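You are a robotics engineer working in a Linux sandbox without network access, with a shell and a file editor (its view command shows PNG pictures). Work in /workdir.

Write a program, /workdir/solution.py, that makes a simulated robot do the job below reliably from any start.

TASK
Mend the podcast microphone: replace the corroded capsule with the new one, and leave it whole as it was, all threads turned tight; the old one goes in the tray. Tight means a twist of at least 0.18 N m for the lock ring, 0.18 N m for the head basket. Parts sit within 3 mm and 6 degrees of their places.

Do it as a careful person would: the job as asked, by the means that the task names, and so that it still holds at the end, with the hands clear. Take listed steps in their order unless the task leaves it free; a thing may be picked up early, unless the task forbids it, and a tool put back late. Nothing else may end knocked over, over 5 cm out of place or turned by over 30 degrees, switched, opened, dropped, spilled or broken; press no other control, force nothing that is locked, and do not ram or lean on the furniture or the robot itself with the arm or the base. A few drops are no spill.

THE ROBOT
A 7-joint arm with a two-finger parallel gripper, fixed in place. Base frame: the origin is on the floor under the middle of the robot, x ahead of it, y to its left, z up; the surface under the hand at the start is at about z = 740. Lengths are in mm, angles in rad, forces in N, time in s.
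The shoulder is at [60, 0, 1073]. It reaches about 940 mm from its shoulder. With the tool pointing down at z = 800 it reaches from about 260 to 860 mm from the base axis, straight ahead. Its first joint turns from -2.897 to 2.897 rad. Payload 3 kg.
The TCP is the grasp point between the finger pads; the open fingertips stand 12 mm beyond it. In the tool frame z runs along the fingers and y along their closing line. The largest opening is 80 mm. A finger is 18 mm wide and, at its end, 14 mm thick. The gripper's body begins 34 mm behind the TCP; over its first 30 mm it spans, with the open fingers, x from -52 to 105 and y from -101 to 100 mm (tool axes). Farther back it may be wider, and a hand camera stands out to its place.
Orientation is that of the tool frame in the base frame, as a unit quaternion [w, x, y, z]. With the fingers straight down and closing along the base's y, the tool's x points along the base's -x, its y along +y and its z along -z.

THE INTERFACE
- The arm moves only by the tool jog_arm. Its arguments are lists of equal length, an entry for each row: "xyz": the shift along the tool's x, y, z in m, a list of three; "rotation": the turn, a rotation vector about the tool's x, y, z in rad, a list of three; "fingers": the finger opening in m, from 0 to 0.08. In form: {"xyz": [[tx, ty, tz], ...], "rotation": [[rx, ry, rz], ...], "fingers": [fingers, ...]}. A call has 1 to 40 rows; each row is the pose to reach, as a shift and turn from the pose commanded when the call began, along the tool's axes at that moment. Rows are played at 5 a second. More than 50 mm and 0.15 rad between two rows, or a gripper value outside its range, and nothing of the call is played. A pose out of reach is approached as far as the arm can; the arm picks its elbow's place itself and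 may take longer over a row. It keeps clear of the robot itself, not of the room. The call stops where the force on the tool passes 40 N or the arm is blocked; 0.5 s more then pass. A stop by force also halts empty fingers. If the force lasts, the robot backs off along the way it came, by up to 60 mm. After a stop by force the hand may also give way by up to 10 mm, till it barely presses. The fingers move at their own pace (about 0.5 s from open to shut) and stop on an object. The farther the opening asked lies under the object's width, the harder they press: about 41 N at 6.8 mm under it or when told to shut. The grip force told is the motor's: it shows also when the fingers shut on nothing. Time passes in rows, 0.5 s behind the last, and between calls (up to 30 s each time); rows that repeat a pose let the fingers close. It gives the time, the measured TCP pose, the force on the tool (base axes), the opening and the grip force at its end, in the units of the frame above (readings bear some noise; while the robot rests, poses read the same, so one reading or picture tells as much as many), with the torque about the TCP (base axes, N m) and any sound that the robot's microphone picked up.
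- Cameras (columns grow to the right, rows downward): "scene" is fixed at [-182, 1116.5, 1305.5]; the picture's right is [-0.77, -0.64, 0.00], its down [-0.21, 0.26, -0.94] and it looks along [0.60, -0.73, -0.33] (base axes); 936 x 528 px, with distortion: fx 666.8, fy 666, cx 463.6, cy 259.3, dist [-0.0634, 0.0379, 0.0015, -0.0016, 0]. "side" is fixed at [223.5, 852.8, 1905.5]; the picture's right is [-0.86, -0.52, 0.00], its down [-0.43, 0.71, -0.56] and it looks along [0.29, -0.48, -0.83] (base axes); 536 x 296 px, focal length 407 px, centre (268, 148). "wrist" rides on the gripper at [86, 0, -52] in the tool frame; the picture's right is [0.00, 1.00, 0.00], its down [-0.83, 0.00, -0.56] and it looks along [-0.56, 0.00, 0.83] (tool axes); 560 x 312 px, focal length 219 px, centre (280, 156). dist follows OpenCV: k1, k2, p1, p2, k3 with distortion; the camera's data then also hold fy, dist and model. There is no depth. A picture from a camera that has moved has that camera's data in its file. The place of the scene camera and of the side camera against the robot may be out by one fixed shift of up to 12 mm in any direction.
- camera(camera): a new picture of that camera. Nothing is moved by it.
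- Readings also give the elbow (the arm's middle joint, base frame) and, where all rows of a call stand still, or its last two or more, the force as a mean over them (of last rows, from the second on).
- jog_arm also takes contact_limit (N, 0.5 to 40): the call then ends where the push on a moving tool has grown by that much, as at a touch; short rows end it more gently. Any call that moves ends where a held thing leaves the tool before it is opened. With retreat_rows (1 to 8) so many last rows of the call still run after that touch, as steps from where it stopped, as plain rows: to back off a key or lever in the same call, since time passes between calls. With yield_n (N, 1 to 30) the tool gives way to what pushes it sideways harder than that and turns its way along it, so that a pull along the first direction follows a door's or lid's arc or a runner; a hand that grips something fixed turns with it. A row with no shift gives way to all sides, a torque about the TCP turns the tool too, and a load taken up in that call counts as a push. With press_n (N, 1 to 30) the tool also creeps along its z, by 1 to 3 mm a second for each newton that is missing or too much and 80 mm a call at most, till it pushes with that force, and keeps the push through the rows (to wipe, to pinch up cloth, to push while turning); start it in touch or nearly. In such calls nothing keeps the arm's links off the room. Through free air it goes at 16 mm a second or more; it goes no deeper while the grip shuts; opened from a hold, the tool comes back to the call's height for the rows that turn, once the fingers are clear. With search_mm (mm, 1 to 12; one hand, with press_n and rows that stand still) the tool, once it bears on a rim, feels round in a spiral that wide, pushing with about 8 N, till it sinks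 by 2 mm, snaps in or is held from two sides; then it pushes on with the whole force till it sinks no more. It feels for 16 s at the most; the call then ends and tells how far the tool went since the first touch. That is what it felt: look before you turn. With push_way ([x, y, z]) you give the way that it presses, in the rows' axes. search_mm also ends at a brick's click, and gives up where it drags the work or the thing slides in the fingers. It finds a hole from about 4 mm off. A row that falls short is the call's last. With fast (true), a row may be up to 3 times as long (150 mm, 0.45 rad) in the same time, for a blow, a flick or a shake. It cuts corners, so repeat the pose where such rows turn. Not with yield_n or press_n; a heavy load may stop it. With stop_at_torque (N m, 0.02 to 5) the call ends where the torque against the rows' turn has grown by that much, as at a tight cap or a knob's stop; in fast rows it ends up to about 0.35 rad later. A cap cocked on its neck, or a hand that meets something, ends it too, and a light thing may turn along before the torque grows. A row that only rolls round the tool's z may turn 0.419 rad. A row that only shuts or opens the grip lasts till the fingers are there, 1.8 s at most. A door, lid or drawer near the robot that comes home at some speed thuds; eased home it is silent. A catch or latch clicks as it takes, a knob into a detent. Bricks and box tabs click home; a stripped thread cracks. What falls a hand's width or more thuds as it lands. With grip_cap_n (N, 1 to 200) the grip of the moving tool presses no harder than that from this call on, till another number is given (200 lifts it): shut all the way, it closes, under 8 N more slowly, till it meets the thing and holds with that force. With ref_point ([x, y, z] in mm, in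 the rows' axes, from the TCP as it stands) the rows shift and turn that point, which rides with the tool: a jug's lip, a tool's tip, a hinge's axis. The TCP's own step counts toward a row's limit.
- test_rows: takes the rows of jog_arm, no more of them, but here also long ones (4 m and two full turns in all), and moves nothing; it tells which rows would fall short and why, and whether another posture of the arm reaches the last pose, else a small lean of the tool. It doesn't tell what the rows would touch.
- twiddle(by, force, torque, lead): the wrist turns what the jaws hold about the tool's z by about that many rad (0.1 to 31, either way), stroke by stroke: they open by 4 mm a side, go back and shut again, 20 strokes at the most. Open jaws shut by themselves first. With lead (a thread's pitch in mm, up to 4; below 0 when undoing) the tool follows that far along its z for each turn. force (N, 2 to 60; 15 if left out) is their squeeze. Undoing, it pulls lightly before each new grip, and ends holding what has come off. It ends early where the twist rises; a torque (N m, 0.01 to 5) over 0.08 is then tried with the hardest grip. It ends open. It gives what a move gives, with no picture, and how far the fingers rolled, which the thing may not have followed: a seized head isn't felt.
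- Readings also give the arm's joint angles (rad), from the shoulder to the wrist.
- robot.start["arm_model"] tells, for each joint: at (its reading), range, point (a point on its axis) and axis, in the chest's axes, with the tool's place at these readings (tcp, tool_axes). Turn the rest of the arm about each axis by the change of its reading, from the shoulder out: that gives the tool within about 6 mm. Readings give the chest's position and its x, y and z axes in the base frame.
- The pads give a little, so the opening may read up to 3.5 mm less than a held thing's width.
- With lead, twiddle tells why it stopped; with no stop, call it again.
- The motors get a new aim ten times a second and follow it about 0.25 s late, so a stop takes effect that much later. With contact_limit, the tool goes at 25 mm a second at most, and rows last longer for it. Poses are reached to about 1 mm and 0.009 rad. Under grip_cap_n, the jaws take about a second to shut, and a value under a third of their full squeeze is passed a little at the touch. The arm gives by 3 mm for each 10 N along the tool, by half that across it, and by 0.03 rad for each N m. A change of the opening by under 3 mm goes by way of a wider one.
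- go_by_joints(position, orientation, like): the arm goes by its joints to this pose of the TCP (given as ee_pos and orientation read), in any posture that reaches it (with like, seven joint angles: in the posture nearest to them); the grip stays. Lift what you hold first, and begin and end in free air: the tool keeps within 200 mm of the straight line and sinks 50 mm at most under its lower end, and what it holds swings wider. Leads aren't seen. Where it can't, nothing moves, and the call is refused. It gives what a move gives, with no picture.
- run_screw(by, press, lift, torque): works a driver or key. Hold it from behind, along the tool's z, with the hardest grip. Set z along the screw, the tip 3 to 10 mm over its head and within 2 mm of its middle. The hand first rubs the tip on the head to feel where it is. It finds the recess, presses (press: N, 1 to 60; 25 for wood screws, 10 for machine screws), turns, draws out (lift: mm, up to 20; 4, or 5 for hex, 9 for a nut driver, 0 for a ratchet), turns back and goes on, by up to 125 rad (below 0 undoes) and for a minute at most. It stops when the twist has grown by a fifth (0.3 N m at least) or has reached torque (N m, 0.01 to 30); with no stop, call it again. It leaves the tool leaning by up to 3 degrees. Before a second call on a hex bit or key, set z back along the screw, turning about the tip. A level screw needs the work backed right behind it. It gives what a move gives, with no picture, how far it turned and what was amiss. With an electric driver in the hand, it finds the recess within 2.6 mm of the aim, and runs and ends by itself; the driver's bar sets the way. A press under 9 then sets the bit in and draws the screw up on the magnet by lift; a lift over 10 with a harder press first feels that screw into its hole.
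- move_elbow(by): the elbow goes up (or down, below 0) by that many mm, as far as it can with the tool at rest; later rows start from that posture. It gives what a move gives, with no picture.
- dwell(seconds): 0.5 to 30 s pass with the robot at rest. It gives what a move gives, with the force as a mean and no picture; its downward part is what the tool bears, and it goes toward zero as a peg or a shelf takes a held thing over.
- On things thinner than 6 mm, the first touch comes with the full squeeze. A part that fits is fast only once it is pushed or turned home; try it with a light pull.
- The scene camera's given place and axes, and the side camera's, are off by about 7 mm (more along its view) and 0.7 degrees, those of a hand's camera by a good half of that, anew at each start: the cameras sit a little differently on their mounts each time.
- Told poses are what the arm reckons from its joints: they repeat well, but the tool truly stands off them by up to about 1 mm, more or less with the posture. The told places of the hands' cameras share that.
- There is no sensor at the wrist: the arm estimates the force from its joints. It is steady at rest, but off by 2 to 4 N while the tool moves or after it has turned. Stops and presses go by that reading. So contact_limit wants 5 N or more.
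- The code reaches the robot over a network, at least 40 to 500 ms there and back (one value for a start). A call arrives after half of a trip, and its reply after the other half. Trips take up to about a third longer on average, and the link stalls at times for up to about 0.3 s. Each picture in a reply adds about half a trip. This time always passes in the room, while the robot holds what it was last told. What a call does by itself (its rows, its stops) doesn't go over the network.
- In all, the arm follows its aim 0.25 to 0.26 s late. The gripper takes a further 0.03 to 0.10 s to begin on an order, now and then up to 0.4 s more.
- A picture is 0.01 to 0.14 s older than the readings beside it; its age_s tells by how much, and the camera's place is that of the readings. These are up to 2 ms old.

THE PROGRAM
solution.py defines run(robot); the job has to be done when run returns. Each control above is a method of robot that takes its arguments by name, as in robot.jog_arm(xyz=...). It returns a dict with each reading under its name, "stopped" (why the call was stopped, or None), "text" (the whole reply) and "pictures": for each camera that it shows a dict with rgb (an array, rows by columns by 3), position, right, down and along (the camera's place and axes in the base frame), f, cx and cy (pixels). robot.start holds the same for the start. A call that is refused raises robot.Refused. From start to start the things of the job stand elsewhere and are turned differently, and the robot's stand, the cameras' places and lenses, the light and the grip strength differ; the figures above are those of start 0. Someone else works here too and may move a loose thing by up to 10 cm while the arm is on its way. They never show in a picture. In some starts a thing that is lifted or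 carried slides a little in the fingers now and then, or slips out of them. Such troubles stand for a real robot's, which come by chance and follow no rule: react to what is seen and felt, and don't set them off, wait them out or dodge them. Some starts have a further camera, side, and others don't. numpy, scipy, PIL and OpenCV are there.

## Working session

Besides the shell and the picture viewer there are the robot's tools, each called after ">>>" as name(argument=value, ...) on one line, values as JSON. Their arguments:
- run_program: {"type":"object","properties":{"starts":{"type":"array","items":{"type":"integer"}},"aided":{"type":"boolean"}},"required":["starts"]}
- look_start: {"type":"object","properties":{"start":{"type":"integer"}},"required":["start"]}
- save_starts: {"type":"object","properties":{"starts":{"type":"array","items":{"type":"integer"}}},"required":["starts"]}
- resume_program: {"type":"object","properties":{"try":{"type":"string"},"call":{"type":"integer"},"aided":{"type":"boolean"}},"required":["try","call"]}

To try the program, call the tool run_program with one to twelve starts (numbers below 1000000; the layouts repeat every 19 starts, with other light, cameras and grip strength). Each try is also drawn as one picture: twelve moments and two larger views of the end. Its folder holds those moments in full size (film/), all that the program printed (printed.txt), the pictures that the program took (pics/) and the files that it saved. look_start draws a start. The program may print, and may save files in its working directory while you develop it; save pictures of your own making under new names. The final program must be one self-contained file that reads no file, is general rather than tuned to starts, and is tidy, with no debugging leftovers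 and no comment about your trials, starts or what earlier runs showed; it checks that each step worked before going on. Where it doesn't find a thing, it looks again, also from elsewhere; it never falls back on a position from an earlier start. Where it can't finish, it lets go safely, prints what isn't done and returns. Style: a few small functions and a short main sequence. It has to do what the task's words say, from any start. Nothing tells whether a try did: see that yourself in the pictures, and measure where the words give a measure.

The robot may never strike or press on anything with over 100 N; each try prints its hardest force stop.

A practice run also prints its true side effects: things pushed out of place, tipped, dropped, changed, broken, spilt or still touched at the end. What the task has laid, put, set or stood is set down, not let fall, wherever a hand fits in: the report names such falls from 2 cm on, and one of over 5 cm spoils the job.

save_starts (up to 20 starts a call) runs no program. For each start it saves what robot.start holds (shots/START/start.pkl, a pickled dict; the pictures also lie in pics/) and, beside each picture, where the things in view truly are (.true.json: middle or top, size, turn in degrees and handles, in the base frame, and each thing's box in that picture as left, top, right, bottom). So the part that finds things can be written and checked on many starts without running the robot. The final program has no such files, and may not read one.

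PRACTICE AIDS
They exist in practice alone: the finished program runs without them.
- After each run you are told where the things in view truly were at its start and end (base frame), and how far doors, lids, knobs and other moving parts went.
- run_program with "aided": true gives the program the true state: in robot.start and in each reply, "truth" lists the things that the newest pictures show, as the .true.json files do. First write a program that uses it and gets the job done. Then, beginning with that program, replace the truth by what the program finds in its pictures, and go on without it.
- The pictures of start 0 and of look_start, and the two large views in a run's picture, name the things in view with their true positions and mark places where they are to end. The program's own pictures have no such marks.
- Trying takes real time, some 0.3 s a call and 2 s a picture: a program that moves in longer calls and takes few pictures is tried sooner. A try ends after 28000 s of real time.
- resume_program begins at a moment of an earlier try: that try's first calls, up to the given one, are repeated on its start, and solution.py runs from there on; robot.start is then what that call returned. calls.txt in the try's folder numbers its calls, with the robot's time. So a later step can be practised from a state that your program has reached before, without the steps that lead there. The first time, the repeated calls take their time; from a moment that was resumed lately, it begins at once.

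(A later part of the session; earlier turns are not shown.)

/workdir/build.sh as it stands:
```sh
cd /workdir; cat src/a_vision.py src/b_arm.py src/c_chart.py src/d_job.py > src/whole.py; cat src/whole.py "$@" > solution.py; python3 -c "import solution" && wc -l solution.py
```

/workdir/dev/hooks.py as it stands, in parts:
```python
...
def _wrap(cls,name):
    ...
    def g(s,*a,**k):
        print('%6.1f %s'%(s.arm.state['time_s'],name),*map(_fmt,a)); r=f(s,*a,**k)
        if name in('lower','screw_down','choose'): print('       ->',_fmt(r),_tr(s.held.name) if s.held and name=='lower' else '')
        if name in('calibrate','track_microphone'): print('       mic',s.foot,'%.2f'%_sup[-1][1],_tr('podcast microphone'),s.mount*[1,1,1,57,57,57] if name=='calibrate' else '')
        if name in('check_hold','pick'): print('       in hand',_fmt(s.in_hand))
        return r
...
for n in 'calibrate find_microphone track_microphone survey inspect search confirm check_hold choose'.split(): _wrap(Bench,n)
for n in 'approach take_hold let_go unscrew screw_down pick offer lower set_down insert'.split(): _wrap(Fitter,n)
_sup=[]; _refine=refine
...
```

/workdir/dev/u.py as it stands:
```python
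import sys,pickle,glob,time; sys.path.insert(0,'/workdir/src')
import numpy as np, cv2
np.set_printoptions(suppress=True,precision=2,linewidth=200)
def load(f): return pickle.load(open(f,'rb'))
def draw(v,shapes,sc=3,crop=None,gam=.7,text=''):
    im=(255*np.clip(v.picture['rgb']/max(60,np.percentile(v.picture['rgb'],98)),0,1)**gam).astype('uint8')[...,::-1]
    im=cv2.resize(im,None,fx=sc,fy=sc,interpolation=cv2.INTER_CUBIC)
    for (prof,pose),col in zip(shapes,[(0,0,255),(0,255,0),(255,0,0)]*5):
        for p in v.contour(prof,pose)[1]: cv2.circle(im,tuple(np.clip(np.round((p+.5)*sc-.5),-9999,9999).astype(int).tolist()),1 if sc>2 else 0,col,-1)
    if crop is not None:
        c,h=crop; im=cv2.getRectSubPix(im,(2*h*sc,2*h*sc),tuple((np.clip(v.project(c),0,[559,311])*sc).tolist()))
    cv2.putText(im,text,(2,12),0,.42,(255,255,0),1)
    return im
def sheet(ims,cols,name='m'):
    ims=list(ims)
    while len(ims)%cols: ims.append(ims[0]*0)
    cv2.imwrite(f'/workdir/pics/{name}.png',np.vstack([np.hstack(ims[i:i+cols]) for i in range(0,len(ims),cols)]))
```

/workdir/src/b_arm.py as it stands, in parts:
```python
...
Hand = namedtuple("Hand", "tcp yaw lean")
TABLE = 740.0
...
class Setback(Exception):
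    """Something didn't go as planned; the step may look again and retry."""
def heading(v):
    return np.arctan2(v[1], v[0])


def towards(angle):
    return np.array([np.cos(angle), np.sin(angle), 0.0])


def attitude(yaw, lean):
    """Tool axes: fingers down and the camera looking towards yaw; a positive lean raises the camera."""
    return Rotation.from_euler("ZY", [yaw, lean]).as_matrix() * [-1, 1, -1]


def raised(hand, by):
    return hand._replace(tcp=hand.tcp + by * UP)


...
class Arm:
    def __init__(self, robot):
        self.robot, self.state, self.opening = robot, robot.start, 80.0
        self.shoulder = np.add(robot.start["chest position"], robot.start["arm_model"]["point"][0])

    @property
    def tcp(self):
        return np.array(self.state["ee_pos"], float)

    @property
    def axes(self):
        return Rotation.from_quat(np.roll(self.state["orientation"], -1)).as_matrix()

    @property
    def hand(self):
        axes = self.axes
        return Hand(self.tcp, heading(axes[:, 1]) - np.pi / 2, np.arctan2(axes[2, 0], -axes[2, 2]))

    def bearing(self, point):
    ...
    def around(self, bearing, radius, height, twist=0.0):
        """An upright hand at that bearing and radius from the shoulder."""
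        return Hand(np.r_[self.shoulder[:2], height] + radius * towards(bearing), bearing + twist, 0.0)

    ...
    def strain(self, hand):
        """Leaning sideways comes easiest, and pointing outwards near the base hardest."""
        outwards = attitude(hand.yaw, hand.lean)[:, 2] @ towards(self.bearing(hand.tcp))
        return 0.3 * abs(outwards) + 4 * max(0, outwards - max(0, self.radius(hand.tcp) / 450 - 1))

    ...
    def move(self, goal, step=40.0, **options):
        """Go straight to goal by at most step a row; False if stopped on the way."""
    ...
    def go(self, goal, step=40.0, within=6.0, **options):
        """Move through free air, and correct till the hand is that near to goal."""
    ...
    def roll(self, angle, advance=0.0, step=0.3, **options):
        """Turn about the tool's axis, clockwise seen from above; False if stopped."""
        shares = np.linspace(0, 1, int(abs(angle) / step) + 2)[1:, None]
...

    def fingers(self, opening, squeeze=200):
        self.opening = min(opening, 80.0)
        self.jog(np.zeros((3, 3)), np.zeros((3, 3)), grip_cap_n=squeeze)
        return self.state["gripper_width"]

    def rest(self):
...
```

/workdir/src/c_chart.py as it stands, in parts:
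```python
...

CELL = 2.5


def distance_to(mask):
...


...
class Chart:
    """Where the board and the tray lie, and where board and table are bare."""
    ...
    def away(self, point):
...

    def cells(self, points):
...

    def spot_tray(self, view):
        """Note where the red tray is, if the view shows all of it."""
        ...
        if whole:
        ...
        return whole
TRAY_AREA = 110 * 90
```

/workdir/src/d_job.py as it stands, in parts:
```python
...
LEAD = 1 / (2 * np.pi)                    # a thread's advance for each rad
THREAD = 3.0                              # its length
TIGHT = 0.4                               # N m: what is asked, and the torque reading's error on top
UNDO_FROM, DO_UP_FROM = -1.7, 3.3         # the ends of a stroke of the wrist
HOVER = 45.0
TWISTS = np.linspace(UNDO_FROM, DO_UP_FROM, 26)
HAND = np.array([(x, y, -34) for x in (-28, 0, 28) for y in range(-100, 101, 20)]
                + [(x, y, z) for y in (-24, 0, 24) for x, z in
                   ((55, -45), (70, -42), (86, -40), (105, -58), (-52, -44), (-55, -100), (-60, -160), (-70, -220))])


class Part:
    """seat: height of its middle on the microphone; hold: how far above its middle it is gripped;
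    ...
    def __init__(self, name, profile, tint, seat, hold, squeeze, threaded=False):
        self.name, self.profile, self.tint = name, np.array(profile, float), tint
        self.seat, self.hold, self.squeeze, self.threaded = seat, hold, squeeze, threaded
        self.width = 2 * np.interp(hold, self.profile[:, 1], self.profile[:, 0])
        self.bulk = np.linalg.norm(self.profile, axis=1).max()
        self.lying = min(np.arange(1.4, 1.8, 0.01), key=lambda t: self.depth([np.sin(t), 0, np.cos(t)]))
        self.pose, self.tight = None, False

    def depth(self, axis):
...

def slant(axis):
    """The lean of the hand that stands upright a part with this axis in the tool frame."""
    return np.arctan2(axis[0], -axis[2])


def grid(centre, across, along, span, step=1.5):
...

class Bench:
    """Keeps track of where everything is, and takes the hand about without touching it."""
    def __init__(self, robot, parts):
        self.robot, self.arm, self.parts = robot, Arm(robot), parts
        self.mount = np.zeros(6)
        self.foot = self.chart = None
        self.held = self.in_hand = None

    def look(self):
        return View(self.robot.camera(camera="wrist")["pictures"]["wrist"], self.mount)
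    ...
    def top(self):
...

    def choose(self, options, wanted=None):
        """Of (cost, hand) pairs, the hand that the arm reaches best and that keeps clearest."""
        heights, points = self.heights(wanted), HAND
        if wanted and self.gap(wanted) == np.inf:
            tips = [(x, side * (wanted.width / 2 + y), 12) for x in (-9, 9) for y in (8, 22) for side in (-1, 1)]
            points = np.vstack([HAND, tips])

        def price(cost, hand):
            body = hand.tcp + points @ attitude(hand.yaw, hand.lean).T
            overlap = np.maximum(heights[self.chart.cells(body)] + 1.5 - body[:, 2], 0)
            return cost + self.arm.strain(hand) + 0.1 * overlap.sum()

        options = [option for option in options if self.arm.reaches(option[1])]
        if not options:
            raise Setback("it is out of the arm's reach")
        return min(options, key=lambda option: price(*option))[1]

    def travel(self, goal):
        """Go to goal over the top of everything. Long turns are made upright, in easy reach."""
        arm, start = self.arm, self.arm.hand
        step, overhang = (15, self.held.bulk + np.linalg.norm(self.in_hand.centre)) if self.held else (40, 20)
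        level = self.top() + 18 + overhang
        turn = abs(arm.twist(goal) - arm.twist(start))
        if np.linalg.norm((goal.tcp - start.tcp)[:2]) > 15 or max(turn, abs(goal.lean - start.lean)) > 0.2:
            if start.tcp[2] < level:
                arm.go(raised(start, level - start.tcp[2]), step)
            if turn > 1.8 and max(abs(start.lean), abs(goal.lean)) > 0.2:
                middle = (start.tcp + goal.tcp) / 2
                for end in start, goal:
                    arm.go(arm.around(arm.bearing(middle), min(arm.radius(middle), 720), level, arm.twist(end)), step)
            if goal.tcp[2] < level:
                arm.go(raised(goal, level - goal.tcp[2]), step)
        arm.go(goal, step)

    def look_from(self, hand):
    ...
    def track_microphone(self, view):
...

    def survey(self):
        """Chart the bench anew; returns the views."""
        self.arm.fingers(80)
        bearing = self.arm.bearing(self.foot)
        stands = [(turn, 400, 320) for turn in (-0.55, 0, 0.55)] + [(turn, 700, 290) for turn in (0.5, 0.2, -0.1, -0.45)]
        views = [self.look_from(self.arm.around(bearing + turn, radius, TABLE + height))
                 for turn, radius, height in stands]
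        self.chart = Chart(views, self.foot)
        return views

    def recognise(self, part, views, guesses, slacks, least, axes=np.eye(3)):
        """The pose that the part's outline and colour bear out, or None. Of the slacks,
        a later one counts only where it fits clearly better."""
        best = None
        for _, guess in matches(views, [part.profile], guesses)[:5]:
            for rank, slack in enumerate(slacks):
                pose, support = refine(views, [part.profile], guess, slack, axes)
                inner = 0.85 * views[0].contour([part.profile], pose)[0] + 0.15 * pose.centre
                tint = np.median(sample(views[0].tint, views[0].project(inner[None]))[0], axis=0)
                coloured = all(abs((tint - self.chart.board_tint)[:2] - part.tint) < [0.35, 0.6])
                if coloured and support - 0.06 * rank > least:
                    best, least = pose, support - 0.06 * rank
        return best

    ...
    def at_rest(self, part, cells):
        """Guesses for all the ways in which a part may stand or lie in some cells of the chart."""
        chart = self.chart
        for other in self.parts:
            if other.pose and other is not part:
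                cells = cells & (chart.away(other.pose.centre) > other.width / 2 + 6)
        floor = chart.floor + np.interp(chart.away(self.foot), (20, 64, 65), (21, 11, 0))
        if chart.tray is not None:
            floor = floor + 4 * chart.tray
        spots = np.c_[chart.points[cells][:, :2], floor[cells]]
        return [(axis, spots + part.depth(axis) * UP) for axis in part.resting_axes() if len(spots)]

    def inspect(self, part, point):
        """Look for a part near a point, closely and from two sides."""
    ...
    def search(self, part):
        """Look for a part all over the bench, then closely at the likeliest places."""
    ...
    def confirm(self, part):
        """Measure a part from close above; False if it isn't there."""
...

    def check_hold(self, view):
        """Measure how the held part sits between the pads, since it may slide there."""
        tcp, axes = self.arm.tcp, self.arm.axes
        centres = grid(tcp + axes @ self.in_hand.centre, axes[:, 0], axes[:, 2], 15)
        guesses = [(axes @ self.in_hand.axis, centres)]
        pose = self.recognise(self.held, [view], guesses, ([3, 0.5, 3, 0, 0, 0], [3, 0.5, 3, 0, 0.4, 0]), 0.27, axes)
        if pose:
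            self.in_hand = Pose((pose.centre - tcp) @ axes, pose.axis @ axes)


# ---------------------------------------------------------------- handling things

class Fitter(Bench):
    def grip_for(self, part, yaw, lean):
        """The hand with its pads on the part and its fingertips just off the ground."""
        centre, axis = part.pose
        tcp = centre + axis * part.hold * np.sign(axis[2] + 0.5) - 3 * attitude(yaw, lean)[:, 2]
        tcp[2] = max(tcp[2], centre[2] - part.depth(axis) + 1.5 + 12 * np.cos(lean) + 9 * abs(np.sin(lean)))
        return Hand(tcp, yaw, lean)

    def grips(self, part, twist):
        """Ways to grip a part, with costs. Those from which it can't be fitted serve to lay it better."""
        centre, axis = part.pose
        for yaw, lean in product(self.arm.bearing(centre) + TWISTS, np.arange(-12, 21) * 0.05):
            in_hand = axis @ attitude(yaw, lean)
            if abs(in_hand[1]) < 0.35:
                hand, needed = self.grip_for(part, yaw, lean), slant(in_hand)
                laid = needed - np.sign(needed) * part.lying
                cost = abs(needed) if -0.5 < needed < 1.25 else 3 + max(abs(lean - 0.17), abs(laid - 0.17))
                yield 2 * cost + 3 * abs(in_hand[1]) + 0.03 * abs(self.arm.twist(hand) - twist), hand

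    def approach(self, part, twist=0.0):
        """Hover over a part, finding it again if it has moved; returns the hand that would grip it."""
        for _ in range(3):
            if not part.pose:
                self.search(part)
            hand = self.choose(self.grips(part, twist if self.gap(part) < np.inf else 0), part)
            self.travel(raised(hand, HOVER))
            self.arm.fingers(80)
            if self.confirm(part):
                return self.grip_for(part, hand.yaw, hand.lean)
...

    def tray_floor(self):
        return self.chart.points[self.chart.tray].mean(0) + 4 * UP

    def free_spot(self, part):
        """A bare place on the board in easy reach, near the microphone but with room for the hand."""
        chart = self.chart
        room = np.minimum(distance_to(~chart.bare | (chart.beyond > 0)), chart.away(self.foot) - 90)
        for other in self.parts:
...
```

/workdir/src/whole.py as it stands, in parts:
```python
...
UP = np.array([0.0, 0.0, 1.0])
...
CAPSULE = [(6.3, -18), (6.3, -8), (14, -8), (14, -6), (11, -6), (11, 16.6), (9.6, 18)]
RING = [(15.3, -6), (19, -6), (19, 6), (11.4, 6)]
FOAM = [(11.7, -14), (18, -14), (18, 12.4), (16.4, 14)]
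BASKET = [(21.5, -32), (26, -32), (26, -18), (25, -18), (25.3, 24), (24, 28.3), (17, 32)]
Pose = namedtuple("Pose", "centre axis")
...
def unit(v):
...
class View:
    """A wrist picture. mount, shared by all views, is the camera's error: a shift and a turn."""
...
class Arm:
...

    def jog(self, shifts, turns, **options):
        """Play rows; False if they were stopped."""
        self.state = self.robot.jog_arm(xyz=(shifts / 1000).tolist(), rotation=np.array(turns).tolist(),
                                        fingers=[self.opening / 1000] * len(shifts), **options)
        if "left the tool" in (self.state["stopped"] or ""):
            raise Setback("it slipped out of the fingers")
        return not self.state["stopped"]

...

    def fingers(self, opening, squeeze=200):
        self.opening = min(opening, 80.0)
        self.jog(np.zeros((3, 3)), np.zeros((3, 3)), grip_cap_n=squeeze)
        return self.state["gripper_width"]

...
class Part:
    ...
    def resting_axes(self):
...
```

```bash
cd /workdir; cp -r src dev/src_016; python3 - <<'E'
import re
def sub(s,a,b,n=1):
    assert s.count(a)==n,(a,s.count(a)); return s.replace(a,b)
c=open('src/c_chart.py').read()
c=sub(c,"TRAY_AREA = 110 * 90\n","")
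c=sub(c,"CELL = 2.5\n","CELL = 2.5\nTRAY_AREA = 110 * 90\n")
open('src/c_chart.py','w').write(c)

b=open('src/b_arm.py').read()
b=sub(b,'''    @property
    def hand(self):''','''    @property
    def width(self):
        return self.state["gripper_width"]

    @property
    def hand(self):''')
b=sub(b,'''grip_cap_n=squeeze)
        return self.state["gripper_width"]
''','''grip_cap_n=squeeze)
''')
open('src/b_arm.py','w').write(b)

s=open('src/d_job.py').read()
s=sub(s,'''TIGHT = 0.4                               # N m: what is asked, and the torque reading's error on top
''','''TIGHT = 0.25                              # N m: what is asked, with a margin
''')
s=sub(s,'''HOVER = 45.0
''','''TO_STAND, TO_FIT = 0.95, 1.25             # how far the hand can lean over the board, and over the microphone
HOVER = 45.0
''')
s=sub(s,'''        self.width = 2 * np.interp(hold, self.profile[:, 1], self.profile[:, 0])
''','''        self.radius = np.interp(hold, self.profile[:, 1], self.profile[:, 0])
''')
s=sub(s,'''        self.pose, self.tight = None, False
''','''        self.pose, self.tight, self.fallen = None, False, False

    def width(self, hand):
        """Its size between the fingers of that hand."""
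        endwise = by_ends(self.pose.axis @ attitude(hand.yaw, hand.lean))
        return 2 * (self.depth(UP) if endwise else self.radius)
''')
s=sub(s,'''def slant(axis):
    """The lean of the hand that stands upright a part with this axis in the tool frame."""
    return np.arctan2(axis[0], -axis[2])
''','''def by_ends(axis):
    """Whether a part with this axis in the tool frame is held by its ends."""
    return abs(axis[1]) > 0.7


def slant(axis):
    """The lean of the hand that brings such a part most upright."""
    return 0.0 if by_ends(axis) else np.arctan2(axis[0], -axis[2])


def can_right(axis, most_lean):
    return not by_ends(axis) and -0.5 < slant(axis) < most_lean
''')
s=sub(s,'''        self.held = self.in_hand = None
''','''        self.held = self.in_hand = None
        self.surveys, self.failed_grips = 0, []
''')
a=s.index('    def choose(');e=s.index('    def travel(')
s=s[:a]+'''    def choose(self, options, wanted=None):
        """The hand that the arm reaches best and that keeps clearest.

        An option is a cost and a hand, and perhaps a further hand that is to follow from it.
        """
        heights, loose = self.heights(wanted), wanted and self.gap(wanted) == np.inf

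        def price(hand):
            points = HAND
            if loose:
                points = np.vstack([HAND, FINGERTIPS + np.sign(FINGERTIPS) * [0, wanted.width(hand) / 2, 0]])
            body = hand.tcp + points @ attitude(hand.yaw, hand.lean).T
            overlap = np.maximum(heights[self.chart.cells(body)] + 1.5 - body[:, 2], 0)
            return self.arm.strain(hand) + 0.1 * overlap.sum()

        options = [option for option in options if all(map(self.arm.reaches, option[1:]))]
        if not options:
            raise Setback("it is out of the arm's reach")
        return min(options, key=lambda option: option[0] + sum(map(price, option[1:])))[1]

'''+s[e:]
s=sub(s,'''(-70, -220))])
''','''(-70, -220))])
FINGERTIPS = np.array([(x, y, 12) for x in (-9, 9) for y in (-22, -8, 8, 22)])
''')
a=s.index('    def survey(');e=s.index('    def recognise(')
s=s[:a]+'''    def survey(self):
        """Chart the bench anew, each time from somewhat other places; returns the views."""
        self.arm.fingers(80)
        bearing = self.arm.bearing(self.foot) + 0.2 * np.sin(2.4 * self.surveys)
        self.surveys += 1
        stands = [(turn, 400, 320) for turn in (-0.55, 0, 0.55)]
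        stands += [(turn, 700, 290) for turn in (0.5, 0.2, -0.1, -0.45)]
        views = [self.look_from(self.arm.around(bearing + turn, radius, TABLE + height))
                 for turn, radius, height in stands]
        chart = Chart(views, self.foot)
        if chart.tray is None:
            raise Setback("the tray is nowhere to be seen")
        self.chart = chart
        return views

'''+s[e:]
s=sub(s,"other.width / 2 + 6","other.radius + 6")
s=sub(s,'''(21, 11, 0))
        if chart.tray is not None:
            floor = floor + 4 * chart.tray
''','''(21, 11, 0)) + 4 * chart.tray
''')
a=s.index('    def check_hold(')
s=s[:a]+'''    def check_hold(self, view):
        """Measure how the held part sits between the pads: much as before, or else slid further."""
        tcp, axes = self.arm.tcp, self.arm.axes
        slacks = [3, 0.5, 3, 0, 0, 0], [3, 0.5, 3, 0, 0.4, 0]
        for span, least in (0, 0.42), (15, 0.27):
            centres = grid(tcp + axes @ self.in_hand.centre, axes[:, 0], axes[:, 2], span)
            pose = self.recognise(self.held, [view], [(axes @ self.in_hand.axis, centres)], slacks, least, axes)
            if pose:
                self.in_hand = Pose((pose.centre - tcp) @ axes, pose.axis @ axes)
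                return


# ---------------------------------------------------------------- handling things

class Fitter(Bench):
    def grip_for(self, part, yaw, lean):
        """The hand with its pads on the part and its fingertips just off the ground."""
        (centre, axis), axes = part.pose, attitude(yaw, lean)
        hold = 0 if by_ends(axis @ axes) else part.hold * np.sign(axis[2] + 0.5)
        tcp = centre + hold * axis - 3 * axes[:, 2]
        tcp[2] = max(tcp[2], centre[2] - part.depth(axis) + 1.5 + 12 * np.cos(lean) + 9 * abs(np.sin(lean)))
        return Hand(tcp, yaw, lean)

    def grips(self, part, twist, most_lean):
        """Ways to grip a part, with costs. Those that can't bring it upright serve to lay it better."""
        centre, axis = part.pose
        failed = [hand for hand in self.failed_grips if np.linalg.norm(hand.tcp - centre) < 30]
        for yaw, lean in product(self.arm.bearing(centre) + TWISTS, np.arange(-12, 21) * 0.05):
            in_hand = axis @ attitude(yaw, lean)
            askew = np.hypot(in_hand[0], in_hand[2]) if by_ends(in_hand) else abs(in_hand[1])
            if askew < 0.35:
                hand, needed = self.grip_for(part, yaw, lean), slant(in_hand)
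                laid = needed - np.sign(needed) * part.lying
                cost = abs(needed) if can_right(in_hand, most_lean) else 3 + max(abs(lean - 0.17), abs(laid - 0.17))
                cost += sum(np.cos(h.yaw - yaw) > 0.9 and abs(h.lean - lean) < 0.3 for h in failed)
                yield 2 * cost + 3 * askew + 0.03 * abs(self.arm.twist(hand) - twist), hand

    def approach(self, part, twist=0.0, most_lean=TO_STAND):
        """Hover over a part, finding it again if it has moved; returns the hand that would grip it."""
        for _ in range(3):
            if not part.pose:
                self.search(part)
            hand = self.choose(self.grips(part, twist if self.gap(part) < np.inf else 0, most_lean), part)
            self.travel(raised(hand, HOVER))
            self.arm.fingers(80)
            if self.confirm(part):
                return self.grip_for(part, hand.yaw, hand.lean)
            self.inspect(part, part.pose.centre)
        raise Setback(f"the {part.name} can't be made out")

    def close_on(self, part):
        self.arm.fingers(0, part.squeeze)
        if not -5 < self.arm.width - part.width(self.arm.hand) < 4:
            raise Setback(f"the fingers missed the {part.name}")

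    def take_hold(self, part, hand):
        self.arm.fingers(part.width(hand) + 16)
        self.arm.go(raised(hand, HOVER - 8), within=2)
        try:
            self.arm.go(hand, 5, within=0.4, contact_limit=10)
            self.close_on(part)
        except Setback:
            if self.gap(part) == np.inf:
                self.failed_grips.append(hand)
            raise

    def release(self):
        if self.arm.opening == 0:
            self.arm.fingers(self.arm.width + 15)

    def let_go(self):
        self.held = None
        self.release()
        self.arm.go(raised(self.arm.hand, HOVER), 10)

    def grip_anew(self, part, twist):
        """Let go of a part on its thread, swing the wrist back and grip again."""
        arm, height = self.arm, self.arm.tcp[2]
        self.release()
        arm.roll(arm.twist(arm.hand) - twist, step=0.4)
        arm.go(Hand(np.r_[self.foot[:2], height], arm.bearing(self.foot) + twist, 0), within=0.4)
        self.close_on(part)

    def unscrew(self, part):
        """Turn stroke by stroke till a light pull lifts the part off."""
        arm = self.arm
        for _ in range(8):
            if arm.move(raised(arm.hand, 7), 0.6, contact_limit=7):
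                return
            if arm.twist(arm.hand) > UNDO_FROM + 0.5:
                self.grip_anew(part, UNDO_FROM)
            stroke = DO_UP_FROM - arm.twist(arm.hand)
            arm.roll(-stroke, -stroke * LEAD - 0.7, stop_at_torque=0.8)
        raise Setback(f"the {part.name} doesn't come off")

    def resistance(self):
        """The torque against a slight further turn: by how much its reading drops as the fingers open."""
        self.arm.roll(0.1, step=0.025)
        strained = self.arm.state["ft_torque"][2]
        self.release()
        return strained - self.arm.state["ft_torque"][2]

    def screw_down(self, part):
        """Turn, slowly towards the thread's end; True once the part is tight."""
        arm, free = self.arm, min(self.gap(part) - 1, THREAD - 0.5) / LEAD
        for _ in range(12):
            if arm.twist(arm.hand) < UNDO_FROM + 0.5:
                self.grip_anew(part, DO_UP_FROM)
            elif arm.opening:
                self.close_on(part)
            room, brisk = arm.twist(arm.hand) - UNDO_FROM, free > 1
            angle, step = (min(room, free), 0.3) if brisk else (min(room, 2.3), 0.06)
            if brisk:
                arm.move(raised(arm.hand, -4), 0.6, contact_limit=5)
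            arm.roll(angle, angle * LEAD, step, stop_at_torque=TIGHT + 0.15)
            free -= angle
            if not brisk and self.resistance() > TIGHT:
                return True
        return False

    def pick(self, part, hand):
        self.take_hold(part, hand)
        centre, axis = (part.pose.centre - self.arm.tcp) @ self.arm.axes, part.pose.axis @ self.arm.axes
        self.in_hand = Pose(centre * [1, 0, 1], unit(axis * ([0, 1, 0] if by_ends(axis) else [1, 0, 1])))
        if part.threaded and self.gap(part) < THREAD + 2:
            self.unscrew(part)
        self.held, part.pose = part, None
        self.arm.go(raised(self.arm.hand, 30), 5, contact_limit=12)

    def holding_at(self, centre, yaw, tilt):
        """The hand that has the held part's middle at centre, tilted by that much."""
        lean = slant(self.in_hand.axis) - tilt
        return Hand(centre - attitude(yaw, lean) @ self.in_hand.centre, yaw, lean)

    def placings(self, centre, tilt):
        """Ways to put the held part at centre; where it will lie, with the grip that then rights it."""
        for twist in TWISTS:
            hand = self.holding_at(centre, self.arm.bearing(centre) + twist, tilt)
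            axis = attitude(hand.yaw, hand.lean) @ self.in_hand.axis
            following = [Hand(centre + 3 * UP, heading(-axis), -0.55)] if axis[2] < 0.5 else []
            yield 0.03 * abs(twist), hand, *following

    def offer(self, centre, above, tilt=0.0):
        """Carry the held part to above a place, and take a look there."""
        view = self.look_from(raised(self.choose(self.placings(centre, tilt)), above))
        self.check_hold(view)
        return view

    def lower(self, centre, above, tilt=0.0):
        """Ease the held part down till it bears; returns how far above centre that is."""
        hand = self.holding_at(centre, self.arm.hand.yaw, tilt)
        self.arm.go(raised(hand, above), 5, within=0.3, contact_limit=8)
        self.arm.move(raised(hand, -7), 1.2, contact_limit=5)
        return self.arm.tcp[2] - hand.tcp[2]

    def set_down(self, in_tray=False):
        """Stand the held part in the tray or on a free spot; lay it if the grip doesn't allow that."""
        part, axis = self.held, self.in_hand.axis
        upright = can_right(axis, TO_STAND + 0.05)
        tilt = 0 if upright else np.sign(slant(axis)) * part.lying
        depth = part.depth(attitude(0, slant(axis) - tilt) @ axis) * UP
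        centre = depth + (self.find_tray(depth, tilt) if in_tray else self.free_spot(part))
        self.offer(centre, 25, tilt)
        if self.lower(centre, 6, tilt) > 4 and self.lower(centre, 5, tilt) > 10:
            self.chart.bare &= self.chart.away(centre) > 30
            raise Setback(f"something is in the way of the {part.name}")
        part.pose = Pose(centre, UP if upright else self.arm.axes @ self.in_hand.axis)
        self.let_go()

    def find_tray(self, depth, tilt):
        """Carry the held part over the tray, higher if that isn't in sight; returns the middle of its floor."""
        for above in (60, 230):
            if self.chart.spot_tray(self.offer(self.chart.tray_floor() + depth, above, tilt)):
                return self.chart.tray_floor()
        raise Setback("the tray isn't where it had been")

    def free_spot(self, part):
        """A bare place on the board in easy reach, near the microphone but with room for the hand."""
        chart = self.chart
        room = distance_to(~chart.bare | (chart.beyond > 0))
        for other in self.parts:
            if other.pose:
                room = np.minimum(room, chart.away(other.pose.centre) - 2 * other.bulk)
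        merit = (np.minimum(np.minimum(room, chart.away(self.foot) - 90), 55)
                 - 0.05 * abs(chart.away(self.foot) - 5 * part.bulk)
                 - np.maximum(self.arm.radius(chart.points) - 750, 0))
        return chart.points.reshape(-1, 3)[merit.argmax()]

    def insert(self):
        """Put the held part on the microphone, trying a little to the side where it catches."""
        part = self.held
        above = self.top() - self.foot[2] - part.seat + part.depth(UP) + 2
        for attempt in range(7):
            view, hand = self.offer(self.foot + part.seat * UP, above + 12), self.arm.hand
            if hand.lean > 0.4:           # from so far above, the fingers hide the microphone
                view = self.look_from(hand._replace(tcp=hand.tcp + 70 * towards(hand.yaw)))
            self.track_microphone(view)
            aside = 0.6 * np.sqrt(attempt) * towards(2.4 * attempt)
            gap = self.lower(self.foot + part.seat * UP + aside, above)
            if gap < 2 + THREAD * part.threaded:
                break
        part.pose = Pose(self.foot + (part.seat + gap) * UP, UP)
        self.let_go()

    def free_hand(self):
        """After a setback: set down what is still held, or else open the fingers."""
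        if self.held and self.arm.width > 8:
            self.set_down()
        elif self.arm.opening == 0:
            if self.held:
                self.held.fallen = True
            self.let_go()


# ---------------------------------------------------------------- the job
# Each step looks at how things stand. It returns True if its goal is met, and else does what comes next.

def take_off(fitter, part):
    hand = fitter.approach(part, UNDO_FROM * part.threaded)
    if fitter.gap(part) == np.inf:
        return True
    fitter.pick(part, hand)
    fitter.set_down()


def scrap(fitter, part):
    hand = fitter.approach(part)
    if fitter.chart.in_tray(part.pose.centre) and not part.fallen:
        return True
    part.fallen = False
    fitter.pick(part, hand)
    fitter.set_down(in_tray=True)


def fit(fitter, part):
    hand = fitter.approach(part, DO_UP_FROM * part.threaded, TO_FIT)
    gap = fitter.gap(part)
    if gap < 2.3 and part.tight == part.threaded:
        return True
    if part.threaded and gap < THREAD + 5:
        fitter.take_hold(part, hand)
        part.tight = fitter.screw_down(part)
        part.pose = Pose(fitter.foot + part.seat * UP, UP)
        fitter.let_go()
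        return
    fitter.pick(part, hand)
    if can_right(fitter.in_hand.axis, TO_FIT + 0.05):
        fitter.insert()
    else:
        fitter.set_down()


def withdraw(fitter, by):
    return fitter.arm.move(raised(fitter.arm.hand, by))


def carry_out(fitter, step, subject, tries=14):
    for _ in range(tries):
        try:
            fitter.free_hand()
            if step(fitter, subject):
                return True
        except (Setback, fitter.robot.Refused) as trouble:
            print("setback:", trouble)
            fitter.arm.rest()
    return False


def run(robot):
    old = Part("corroded capsule", CAPSULE, (0.7, 0.4), seat=87, hold=7, squeeze=30)
    new = Part("new capsule", CAPSULE, (0.0, 0.05), seat=87, hold=7, squeeze=30)
    ring = Part("lock ring", RING, (0.2, 0.9), seat=79, hold=4.5, squeeze=200, threaded=True)
    foam = Part("foam insert", FOAM, (0.15, 1.25), seat=99, hold=11, squeeze=12)
    basket = Part("head basket", BASKET, (-0.05, -0.15), seat=92, hold=11, squeeze=27, threaded=True)
    fitter = Fitter(robot, [old, new, ring, foam, basket])
    steps = [("find the microphone", Bench.calibrate, [old, ring, foam, basket]),
             ("find the new capsule", Bench.search, new),
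             *((f"take off the {part.name}", take_off, part) for part in (basket, foam, ring)),
             ("put the corroded capsule in the tray", scrap, old),
             *((f"fit the {part.name}", fit, part) for part in (new, ring, foam, basket))]
    while steps and carry_out(fitter, *steps[0][1:]):
        steps.pop(0)
    carry_out(fitter, withdraw, 80, tries=3)
    print("not done: " + ", ".join(name for name, _, _ in steps) if steps else "the microphone is mended")
'''
open('src/d_job.py','w').write(s)
c=open('src/c_chart.py').read()
c+='''
    def tray_floor(self):
        return self.points[self.tray].mean(0) + 4 * UP

    def in_tray(self, point):
        return distance_to(~self.tray)[self.cells(point)] > 12
'''
open('src/c_chart.py','w').write(c)
h=open('dev/hooks.py').read()
h=sub(h,"('lower','screw_down','choose')","('lower','screw_down','choose','resistance')")
h=sub(h,"set_down insert'","set_down insert resistance'")
open('dev/hooks.py','w').write(h)
E
sh build.sh dev/hooks.py; python3 --version; cat dev/t7.py
```

```text
981 solution.py
Python 3.13.15
from u import *
from whole import *
import whole
M=load('mounts.pkl'); ims=[]
class R: start=load('../shots/0/start.pkl')
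for d in sorted(glob.glob('../runs/015_*[678]')):
    mount=M[d.split('/')[-1]]; rs=[load(f) for f in sorted(glob.glob(d+'/p*_survey.pkl'))]
    new = Part("new capsule", CAPSULE, (0.0, 0.05), seat=87, hold=7, squeeze=30)
    b=Fitter(R,[new]); b.mount=mount; b.foot=np.r_[rs[0]['T']['head basket']['centre'][:2],754.]
    vs=[View(r['pictures']['wrist'],mount) for r in rs]; t=time.time()
    c=b.chart=Chart(vs,b.foot); tr=np.array(rs[-1]['T']['new capsule']['centre'])
    b.survey=lambda:vs; L=[]
    b.inspect=lambda p,x:L.append((x-tr).round())
    om=matches; S=[]
    whole.matches=lambda *a:(S.append(om(*a)),S[-1])[1]
    try: b.search(new)
    except Setback: pass
    print(d,'%.0fs'%(time.time()-t),b.tray_floor()-rs[-1]['T']['tray']['top'],*L,'true %.2f false %.2f'%(max([0]+[s for s,p in S[0] if np.linalg.norm(p.centre-tr)<25]),max(s for s,p in S[0] if np.linalg.norm(p.centre-tr)>25)))
    it=iter([View(load(f)['pictures']['wrist'],mount) for f in sorted(glob.glob(d+'/p*_look.pkl'))]); b.look_from=lambda h:next(it)
    orf=refine; Q=[]; whole.refine=lambda *a:(Q.append(orf(*a)),Q[-1])[1]
    Bench.inspect(b,new,tr); print('    ',new.pose and (new.pose.centre-tr,new.pose.axis),np.array([q[1] for q in Q]))
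    if new.pose: t=time.time(); h=b.choose(b.grips(new,0),new); print('     grip',h.tcp,b.arm.twist(h),h.lean,time.time()-t)
```

```bash
cd /workdir; cat > dev/ed.py <<'E'
def edit(f,*pairs):
    s=open('/workdir/'+f).read()
    for a,b in zip(pairs[::2],pairs[1::2]):
        assert s.count(a)==1,(a,s.count(a)); s=s.replace(a,b)
    open('/workdir/'+f,'w').write(s)
E
cd dev; python3 - <<'E'
from ed import edit
edit('src/b_arm.py','def fingers(self, opening, squeeze=200):','def fingers(self, opening, **options):','grip_cap_n=squeeze)','**options)')
edit('src/d_job.py','self.arm.fingers(0, part.squeeze)','self.arm.fingers(0, grip_cap_n=part.squeeze)',
'''        upright = can_right(axis, TO_STAND + 0.05)
        tilt = 0 if upright else np.sign(slant(axis)) * part.lying
''','''        tilts = np.sign(slant(axis)) * np.array([0, part.lying, np.pi])
        tilt = min(tilts, key=lambda t: max(awkwardness(slant(axis) - t), awkwardness(TO_STAND + 0.05)))
''',
'''UP if upright else self.arm.axes @ self.in_hand.axis''','''self.arm.axes @ self.in_hand.axis if tilt or by_ends(axis) else UP''',
'''3 + max(abs(lean - 0.17), abs(laid - 0.17))''','''3 + max(map(awkwardness, (lean, laid)))''',
'''def can_right(''','''def awkwardness(lean):
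    """How far a lean is from the one that keeps both the camera and the hand's back highest."""
    return abs(lean - 0.17)


def can_right(''')
E
cd ..; sh build.sh dev/hooks.py; cat > dev/t10.py <<'E'
from u import *
from whole import *
import whole,collections
class R: start=load('../shots/0/start.pkl')
rng=np.random.default_rng(int(sys.argv[1]))
def box(x,y,z): return np.array(list(product(np.linspace(*x),np.linspace(*y),np.linspace(*z))))
def hit(b,hand,part,w):
    P=np.vstack([box((-28,28,7),(-101,101,25),(-34,-90,5)),HAND,box((-9,9,3),(w/2+8,w/2+22,3),(-30,12,5)),box((-9,9,3),(-w/2-8,-w/2-22,3),(-30,12,5))])
    B=hand.tcp+P@attitude(hand.yaw,hand.lean).T; out={}
    out['floor']=(b.chart.floor[b.chart.cells(B)]-B[:,2]).max()
    r=np.linalg.norm((B-b.foot)[:,:2],axis=1)
    out['mic']=np.minimum(26-r,b.top()-B[:,2]).max(); out['base']=np.minimum(64-r,b.foot[2]+np.interp(r,(20,64),(21,11))-B[:,2]).max()
    for p in b.parts:
        if p.pose and p is not part and b.gap(p)==np.inf:
            out[p.name]=np.minimum(p.profile[:,0].max()-np.linalg.norm((B-p.pose.centre)[:,:2],axis=1),p.pose.centre[2]+p.depth(UP)-B[:,2]).max()
    return ' '.join('HIT %s %.0f'%kv for kv in out.items() if kv[1]>1)
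for d in sorted(glob.glob('../runs/016_*'))[int(sys.argv[1])%4::4]:
    rs=[load(f) for f in sorted(glob.glob(d+'/p*_survey.pkl'))][:7]; mount=rs[0]['mount']
    R.start=load('../shots/%s/start.pkl'%d.split('start')[1])
    new = Part("new", CAPSULE, (0.0, 0.05), seat=87, hold=7, squeeze=30)
    ring = Part("ring", RING, (0.2, 0.9), seat=79, hold=4.5, squeeze=200, threaded=True)
    foam = Part("foam", FOAM, (0.15, 1.25), seat=99, hold=11, squeeze=12)
    basket = Part("basket", BASKET, (-0.05, -0.15), seat=92, hold=11, squeeze=27, threaded=True)
    b=Fitter(R,[new,ring,foam,basket]); b.mount=mount; b.foot=rs[0]['foot']
    c=b.chart=Chart([View(r['pictures']['wrist'],mount) for r in rs],b.foot)
    new.pose=Pose(np.array(rs[-1]['T']['new capsule']['centre']),UP)
    for p in basket,foam,ring: p.pose=Pose(b.free_spot(p)+p.depth(UP)*UP,UP)
    new.pose=None
    print(d,b.foot,[(p.pose.centre-b.foot)[:2].round() for p in (basket,foam,ring)])
    for k in range(14):
        p=[new,new,foam,basket,ring][k%5]; keep=p.pose
        while 1:
            x=b.foot+rng.uniform(64+p.radius,200)*towards(rng.uniform(0,7))
            if c.bare[c.cells(x)] and all(np.linalg.norm((o.pose.centre-x)[:2])>o.radius+p.bulk for o in b.parts if o.pose and o is not p): break
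        ax=p.resting_axes()[rng.choice([0,1]) if p is ring else rng.integers(0,22)]; x[2]=c.floor[c.cells(x)]+p.depth(ax); p.pose=Pose(x,ax)
        o=['%-6s r%3.0f z%.0f ax%.1f:'%(p.name,np.linalg.norm((x-b.foot)[:2]),x[2],ax[2])]
        for it in range(5):
            h=b.choose(b.grips(p,0,TO_FIT),p); A=attitude(h.yaw,h.lean); w=p.width(h)
            a=p.pose.axis@A; b.in_hand=Pose((p.pose.centre-h.tcp)@A*[1,0,1],unit(a*([0,1,0] if by_ends(a) else [1,0,1]))); a=b.in_hand.axis
            o.append('%s tw%.1f l%.2f %s'%('ENDS' if by_ends(a) else 'grip',b.arm.twist(h),h.lean,hit(b,h,p,w))); p.pose=None
            if can_right(a,TO_FIT+.05):
                h=b.choose(b.placings(b.foot+p.seat*UP,0)); o.append('ins tw%.1f l%.2f %s'%(b.arm.twist(h),h.lean,hit(b,h,p,w))); break
            tilt=min(np.sign(slant(a))*np.array([0,p.lying,np.pi]),key=lambda t:max(awkwardness(slant(a)-t),awkwardness(TO_STAND+.05)))
            ce=b.free_spot(p)+p.depth(attitude(0,slant(a)-tilt)@a)*UP; h=b.choose(b.placings(ce,tilt))
            o.append('lay tw%.1f l%.2f %s'%(b.arm.twist(h),h.lean,hit(b,h,p,w))); p.pose=Pose(ce,attitude(h.yaw,h.lean)@a)
        else: o.append('LOOP')
        print('|'.join(o)); p.pose=keep
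E
cd dev; nproc; for i in 0 1 2 3; do python3 t10.py $i > /tmp/o$i 2>&1 & done; wait; cat /tmp/o? | grep -E "runs|HIT|LOOP|Error|ENDS|lay.*lay"; cat /tmp/o? | wc -l;  cat /tmp/o? | grep -c lay
```

```text
986 solution.py
2
../runs/016_start13 [544.16 488.16 754.23] [array([-160.,  130.]), array([ 100., -105.]), array([-42., 117.])]
new    r 91 z767 ax-0.1:|ENDS tw0.7 l0.00 |lay tw1.3 l0.00 |grip tw-0.1 l-0.60 |ins tw1.5 l0.97 
foam   r155 z772 ax0.0:|ENDS tw1.1 l-0.40 |lay tw2.5 l0.00 |grip tw0.9 l-0.60 |ins tw1.5 l0.97 
basket r165 z766 ax-0.0:|grip tw1.3 l-0.60 HIT floor 1|ins tw1.5 l0.99 
ring   r129 z760 ax-1.0:|grip tw-0.7 l-0.35 |lay tw1.7 l-0.35 |grip tw1.9 l-0.35 HIT mic 1|lay tw1.9 l-0.35 HIT mic 1|grip tw1.9 l-0.35 HIT mic 1|lay tw1.7 l-0.35 |grip tw1.9 l-0.35 HIT mic 1|lay tw1.9 l-0.35 HIT mic 1|grip tw1.9 l-0.35 HIT mic 1|lay tw1.9 l-0.35 HIT mic 1|LOOP
new    r165 z753 ax-0.1:|grip tw1.1 l0.15 |lay tw3.3 l0.15 HIT mic 8|grip tw0.1 l-0.55 |ins tw-1.5 l1.15 
foam   r149 z772 ax0.0:|ENDS tw-1.5 l0.35 |lay tw-0.5 l0.00 |grip tw1.1 l-0.60 |ins tw1.5 l0.97 
../runs/016_start3 [629.06 361.51 754.7 ] [array([ 130., -160.]), array([ -28., -142.]), array([-28., 142.])]
new    r 86 z768 ax-0.1:|ENDS tw-1.5 l0.55 HIT base 1|lay tw0.7 l0.00 |grip tw2.3 l-0.55 |ins tw-1.5 l1.02 
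basket r 95 z780 ax-0.0:|ENDS tw-0.7 l0.00 |lay tw0.3 l0.00 |grip tw-1.3 l-0.45 |ins tw1.5 l1.12 
ring   r106 z761 ax-1.0:|grip tw0.7 l-0.30 |lay tw-0.9 l-0.30 |grip tw-1.1 l-0.60 |lay tw1.9 l0.97 |grip tw1.9 l-0.60 HIT mic 3|ins tw-1.5 l0.97 
new    r112 z768 ax-0.1:|grip tw-0.1 l-0.55 HIT foam 4|ins tw1.5 l1.16 
new    r100 z773 ax-1.0:|grip tw-0.9 l-0.45 HIT mic 1|lay tw2.1 l0.99 HIT floor 4 HIT basket 17|grip tw2.3 l-0.60 |ins tw-1.5 l1.10 
foam   r 94 z773 ax0.0:|ENDS tw0.1 l0.00 |lay tw0.3 l0.00 |grip tw-1.3 l-0.45 |ins tw1.5 l1.12 
ring   r141 z746 ax-1.0:|grip tw-1.1 l-0.55 |lay tw-1.1 l-0.55 |grip tw-1.1 l-0.60 |lay tw1.9 l0.97 |grip tw1.9 l-0.60 HIT mic 3|ins tw-1.5 l0.97 
foam   r141 z758 ax0.0:|ENDS tw-0.9 l0.30 |lay tw0.3 l0.00 |grip tw-1.3 l-0.45 |ins tw1.5 l1.12 
../runs/016_start14 [529.85 210.18 754.16] [array([ 130., -160.]), array([  0., 145.]), array([ -28., -142.])]
new    r128 z767 ax-0.1:|ENDS tw1.7 l0.15 |lay tw-0.5 l0.00 |grip tw1.1 l-0.35 |ins tw-1.5 l1.22 
ring   r118 z746 ax-1.0:|grip tw-0.5 l0.00 |lay tw-0.1 l0.00 |grip tw-1.1 l0.90 HIT basket 3|lay tw0.5 l0.90 HIT mic 8|grip tw-1.1 l0.90 HIT basket 3|lay tw0.5 l0.90 HIT mic 8|grip tw-1.1 l0.90 HIT basket 3|lay tw0.5 l0.90 HIT mic 8|grip tw-1.1 l0.90 HIT basket 3|lay tw0.5 l0.90 HIT mic 8|LOOP
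basket r107 z780 ax-0.0:|ENDS tw3.3 l0.00 |lay tw-0.1 l0.00 |grip tw1.5 l-0.60 |ins tw1.5 l0.97 
ring   r 97 z760 ax-1.0:|grip tw1.3 l-0.55 |lay tw-0.7 l-0.55 |grip tw-1.1 l0.90 HIT basket 3|lay tw0.7 l0.90 |grip tw-1.1 l0.90 HIT basket 3|lay tw-0.9 l0.90 |grip tw-1.1 l0.90 HIT basket 3|lay tw0.5 l0.90 HIT mic 8|grip tw-1.1 l0.90 HIT basket 3|lay tw0.5 l0.90 HIT mic 8|LOOP
new    r172 z767 ax-0.1:|grip tw1.3 l-0.55 HIT ring 1|ins tw1.5 l1.15 
new    r 80 z767 ax-0.1:|ENDS tw0.3 l-0.20 |lay tw-0.5 l0.00 |grip tw1.1 l-0.35 |ins tw-1.5 l1.22 
basket r118 z780 ax-0.0:|grip tw0.1 l-0.35 HIT mic 1|ins tw1.5 l1.24 
../runs/016_start4 [529.9  359.53 755.59] [array([ 130., -160.]), array([118.,  85.]), array([ -28., -142.])]
new    r 93 z769 ax-0.1:|ENDS tw2.3 l0.00 |lay tw0.3 l0.00 |grip tw-1.3 l-0.50 |ins tw1.5 l1.07 
ring   r 93 z762 ax-1.0:|grip tw2.1 l-0.55 |lay tw-1.1 l-0.55 |grip tw1.5 l0.90 |lay tw2.1 l0.90 |grip tw1.5 l0.90 |lay tw1.7 l0.90 |grip tw1.5 l0.90 |lay tw2.1 l0.90 |grip tw1.5 l0.90 |lay tw1.7 l0.90 |LOOP
new    r109 z769 ax-0.1:|ENDS tw2.9 l0.00 |lay tw0.3 l0.00 |grip tw-1.3 l-0.50 |ins tw1.5 l1.07 
foam   r167 z774 ax0.0:|ENDS tw1.7 l0.40 |lay tw0.3 l0.00 |grip tw-1.3 l-0.45 |ins tw1.5 l1.12 
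ring   r177 z762 ax-1.0:|grip tw-1.1 l-0.55 |lay tw-1.1 l-0.55 |grip tw1.5 l0.90 |lay tw2.1 l0.90 |grip tw1.5 l0.90 |lay tw1.7 l0.90 |grip tw1.5 l0.90 |lay tw2.1 l0.90 |grip tw1.5 l0.90 |lay tw1.7 l0.90 |LOOP
new    r 78 z769 ax-0.1:|ENDS tw1.1 l-0.20 |lay tw0.3 l0.00 |grip tw-1.3 l-0.50 |ins tw1.5 l1.07 
../runs/016_start16 [614.58 417.25 754.62] [array([-160.,  130.]), array([ 100., -105.]), array([-38., 125.])]
new    r177 z768 ax-0.1:|ENDS tw2.5 l0.70 |lay tw-1.3 l0.00 |grip tw0.1 l-0.50 |ins tw-1.5 l1.07 
foam   r 89 z773 ax0.0:|ENDS tw-1.7 l-0.05 |lay tw2.7 l0.00 |grip tw1.1 l-0.60 |ins tw-1.5 l0.97 
new    r 98 z768 ax-0.1:|grip tw-1.7 l0.15 |lay tw1.3 l0.16 |grip tw1.3 l0.15 |lay tw1.3 l0.15 |grip tw1.3 l0.15 |lay tw1.3 l0.15 |grip tw1.3 l0.15 |lay tw1.3 l0.15 |grip tw1.3 l0.15 |lay tw1.3 l0.15 |LOOP
new    r139 z768 ax-0.1:|ENDS tw3.3 l0.10 |lay tw1.5 l0.00 |grip tw0.1 l-0.50 |ins tw-1.5 l1.07 
foam   r120 z773 ax0.0:|grip tw1.3 l-0.55 HIT mic 1|ins tw1.5 l1.02 
ring   r 95 z761 ax1.0:|grip tw1.1 l0.25 HIT mic 4|ins tw-1.5 l0.25 
new    r186 z753 ax-0.1:|grip tw-1.1 l-0.60 HIT floor 13|ins tw-1.5 l1.10 
foam   r143 z758 ax0.0:|grip tw-1.1 l-0.55 HIT floor 4|ins tw-1.5 l1.02 
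../runs/016_start6 [629.83 360.16 754.39] [array([ 130., -160.]), array([ -28., -142.]), array([-42., 172.])]
foam   r 94 z772 ax0.0:|ENDS tw0.5 l0.15 |lay tw0.3 l0.00 |grip tw-1.3 l-0.45 |ins tw1.5 l1.12 
basket r140 z780 ax-0.0:|grip tw0.3 l-0.60 HIT mic 4|ins tw1.5 l0.99 
ring   r181 z746 ax-1.0:|grip tw1.5 l0.90 |lay tw1.7 l0.90 |grip tw-1.1 l-0.60 |lay tw1.9 l0.97 |grip tw1.9 l-0.55 |ins tw1.5 l1.02 
basket r181 z780 ax-0.0:|ENDS tw2.3 l0.60 |lay tw-0.1 l0.00 |grip tw1.5 l-0.60 |ins tw1.5 l0.97 
../runs/016_start17 [680.41 210.07 755.13] [array([ 105., -178.]), array([  0., 145.]), array([ -30., -142.])]
new    r 86 z768 ax-0.1:|ENDS tw1.3 l0.40 |lay tw-0.9 l0.00 |grip tw0.7 l-0.55 |ins tw1.5 l1.02 
foam   r133 z758 ax0.0:|ENDS tw-0.9 l0.00 |lay tw0.3 l0.00 |grip tw-1.3 l-0.45 |ins tw1.5 l1.12 
foam   r 82 z773 ax0.0:|grip tw0.9 l0.35 |lay tw-1.3 l0.35 |grip tw1.9 l-0.60 HIT mic 7|ins tw1.5 l0.97 
ring   r151 z746 ax-1.0:|grip tw1.5 l0.85 |lay tw-1.1 l0.85 HIT basket 9|grip tw-1.1 l-0.55 |lay tw-0.9 l-0.55 |grip tw-1.1 l-0.55 |lay tw-0.9 l-0.55 |grip tw-1.1 l-0.55 |lay tw-0.9 l-0.55 |grip tw-1.1 l-0.55 |lay tw-0.5 l-0.55 |LOOP
new    r172 z768 ax-0.1:|ENDS tw2.3 l0.30 |lay tw-0.9 l0.00 |grip tw0.7 l-0.55 |ins tw1.5 l1.02 
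foam   r160 z773 ax0.0:|grip tw2.3 l0.25 |lay tw1.9 l0.25 |grip tw1.9 l-0.60 HIT mic 7|ins tw1.5 l0.97 
../runs/016_start8 [529.61 310.28 754.55] [array([ 130., -160.]), array([105., 100.]), array([  0., 145.])]
new    r179 z768 ax-0.1:|grip tw0.3 l0.15 |lay tw0.1 l0.15 |grip tw3.3 l-0.55 HIT mic 1|ins tw1.5 l1.15 
foam   r163 z773 ax0.0:|ENDS tw0.5 l0.35 |lay tw-0.1 l0.00 |grip tw1.5 l-0.60 |ins tw-1.5 l0.97 
ring   r 95 z761 ax-1.0:|grip tw-1.1 l0.90 HIT basket 7|lay tw1.5 l0.90 |grip tw1.5 l0.90 |lay tw1.7 l0.90 |grip tw1.5 l0.90 |lay tw2.1 l0.90 |grip tw1.5 l0.90 |lay tw1.7 l0.90 |grip tw1.5 l0.90 |lay tw1.7 l0.90 |LOOP
new    r162 z768 ax-0.1:|grip tw1.1 l0.15 |lay tw0.1 l0.15 |grip tw3.3 l-0.55 HIT mic 1|ins tw1.5 l1.15 
ring   r191 z761 ax-1.0:|grip tw-1.5 l0.90 |lay tw1.5 l0.90 |grip tw1.5 l0.90 |lay tw1.7 l0.90 |grip tw1.5 l0.90 |lay tw2.1 l0.90 |grip tw1.5 l0.90 |lay tw1.7 l0.90 |grip tw1.5 l0.90 |lay tw1.7 l0.90 |LOOP
new    r181 z768 ax-0.1:|grip tw1.5 l0.15 |lay tw3.3 l0.15 |grip tw3.3 l-0.55 HIT mic 2|ins tw1.5 l1.15 
120
61
```

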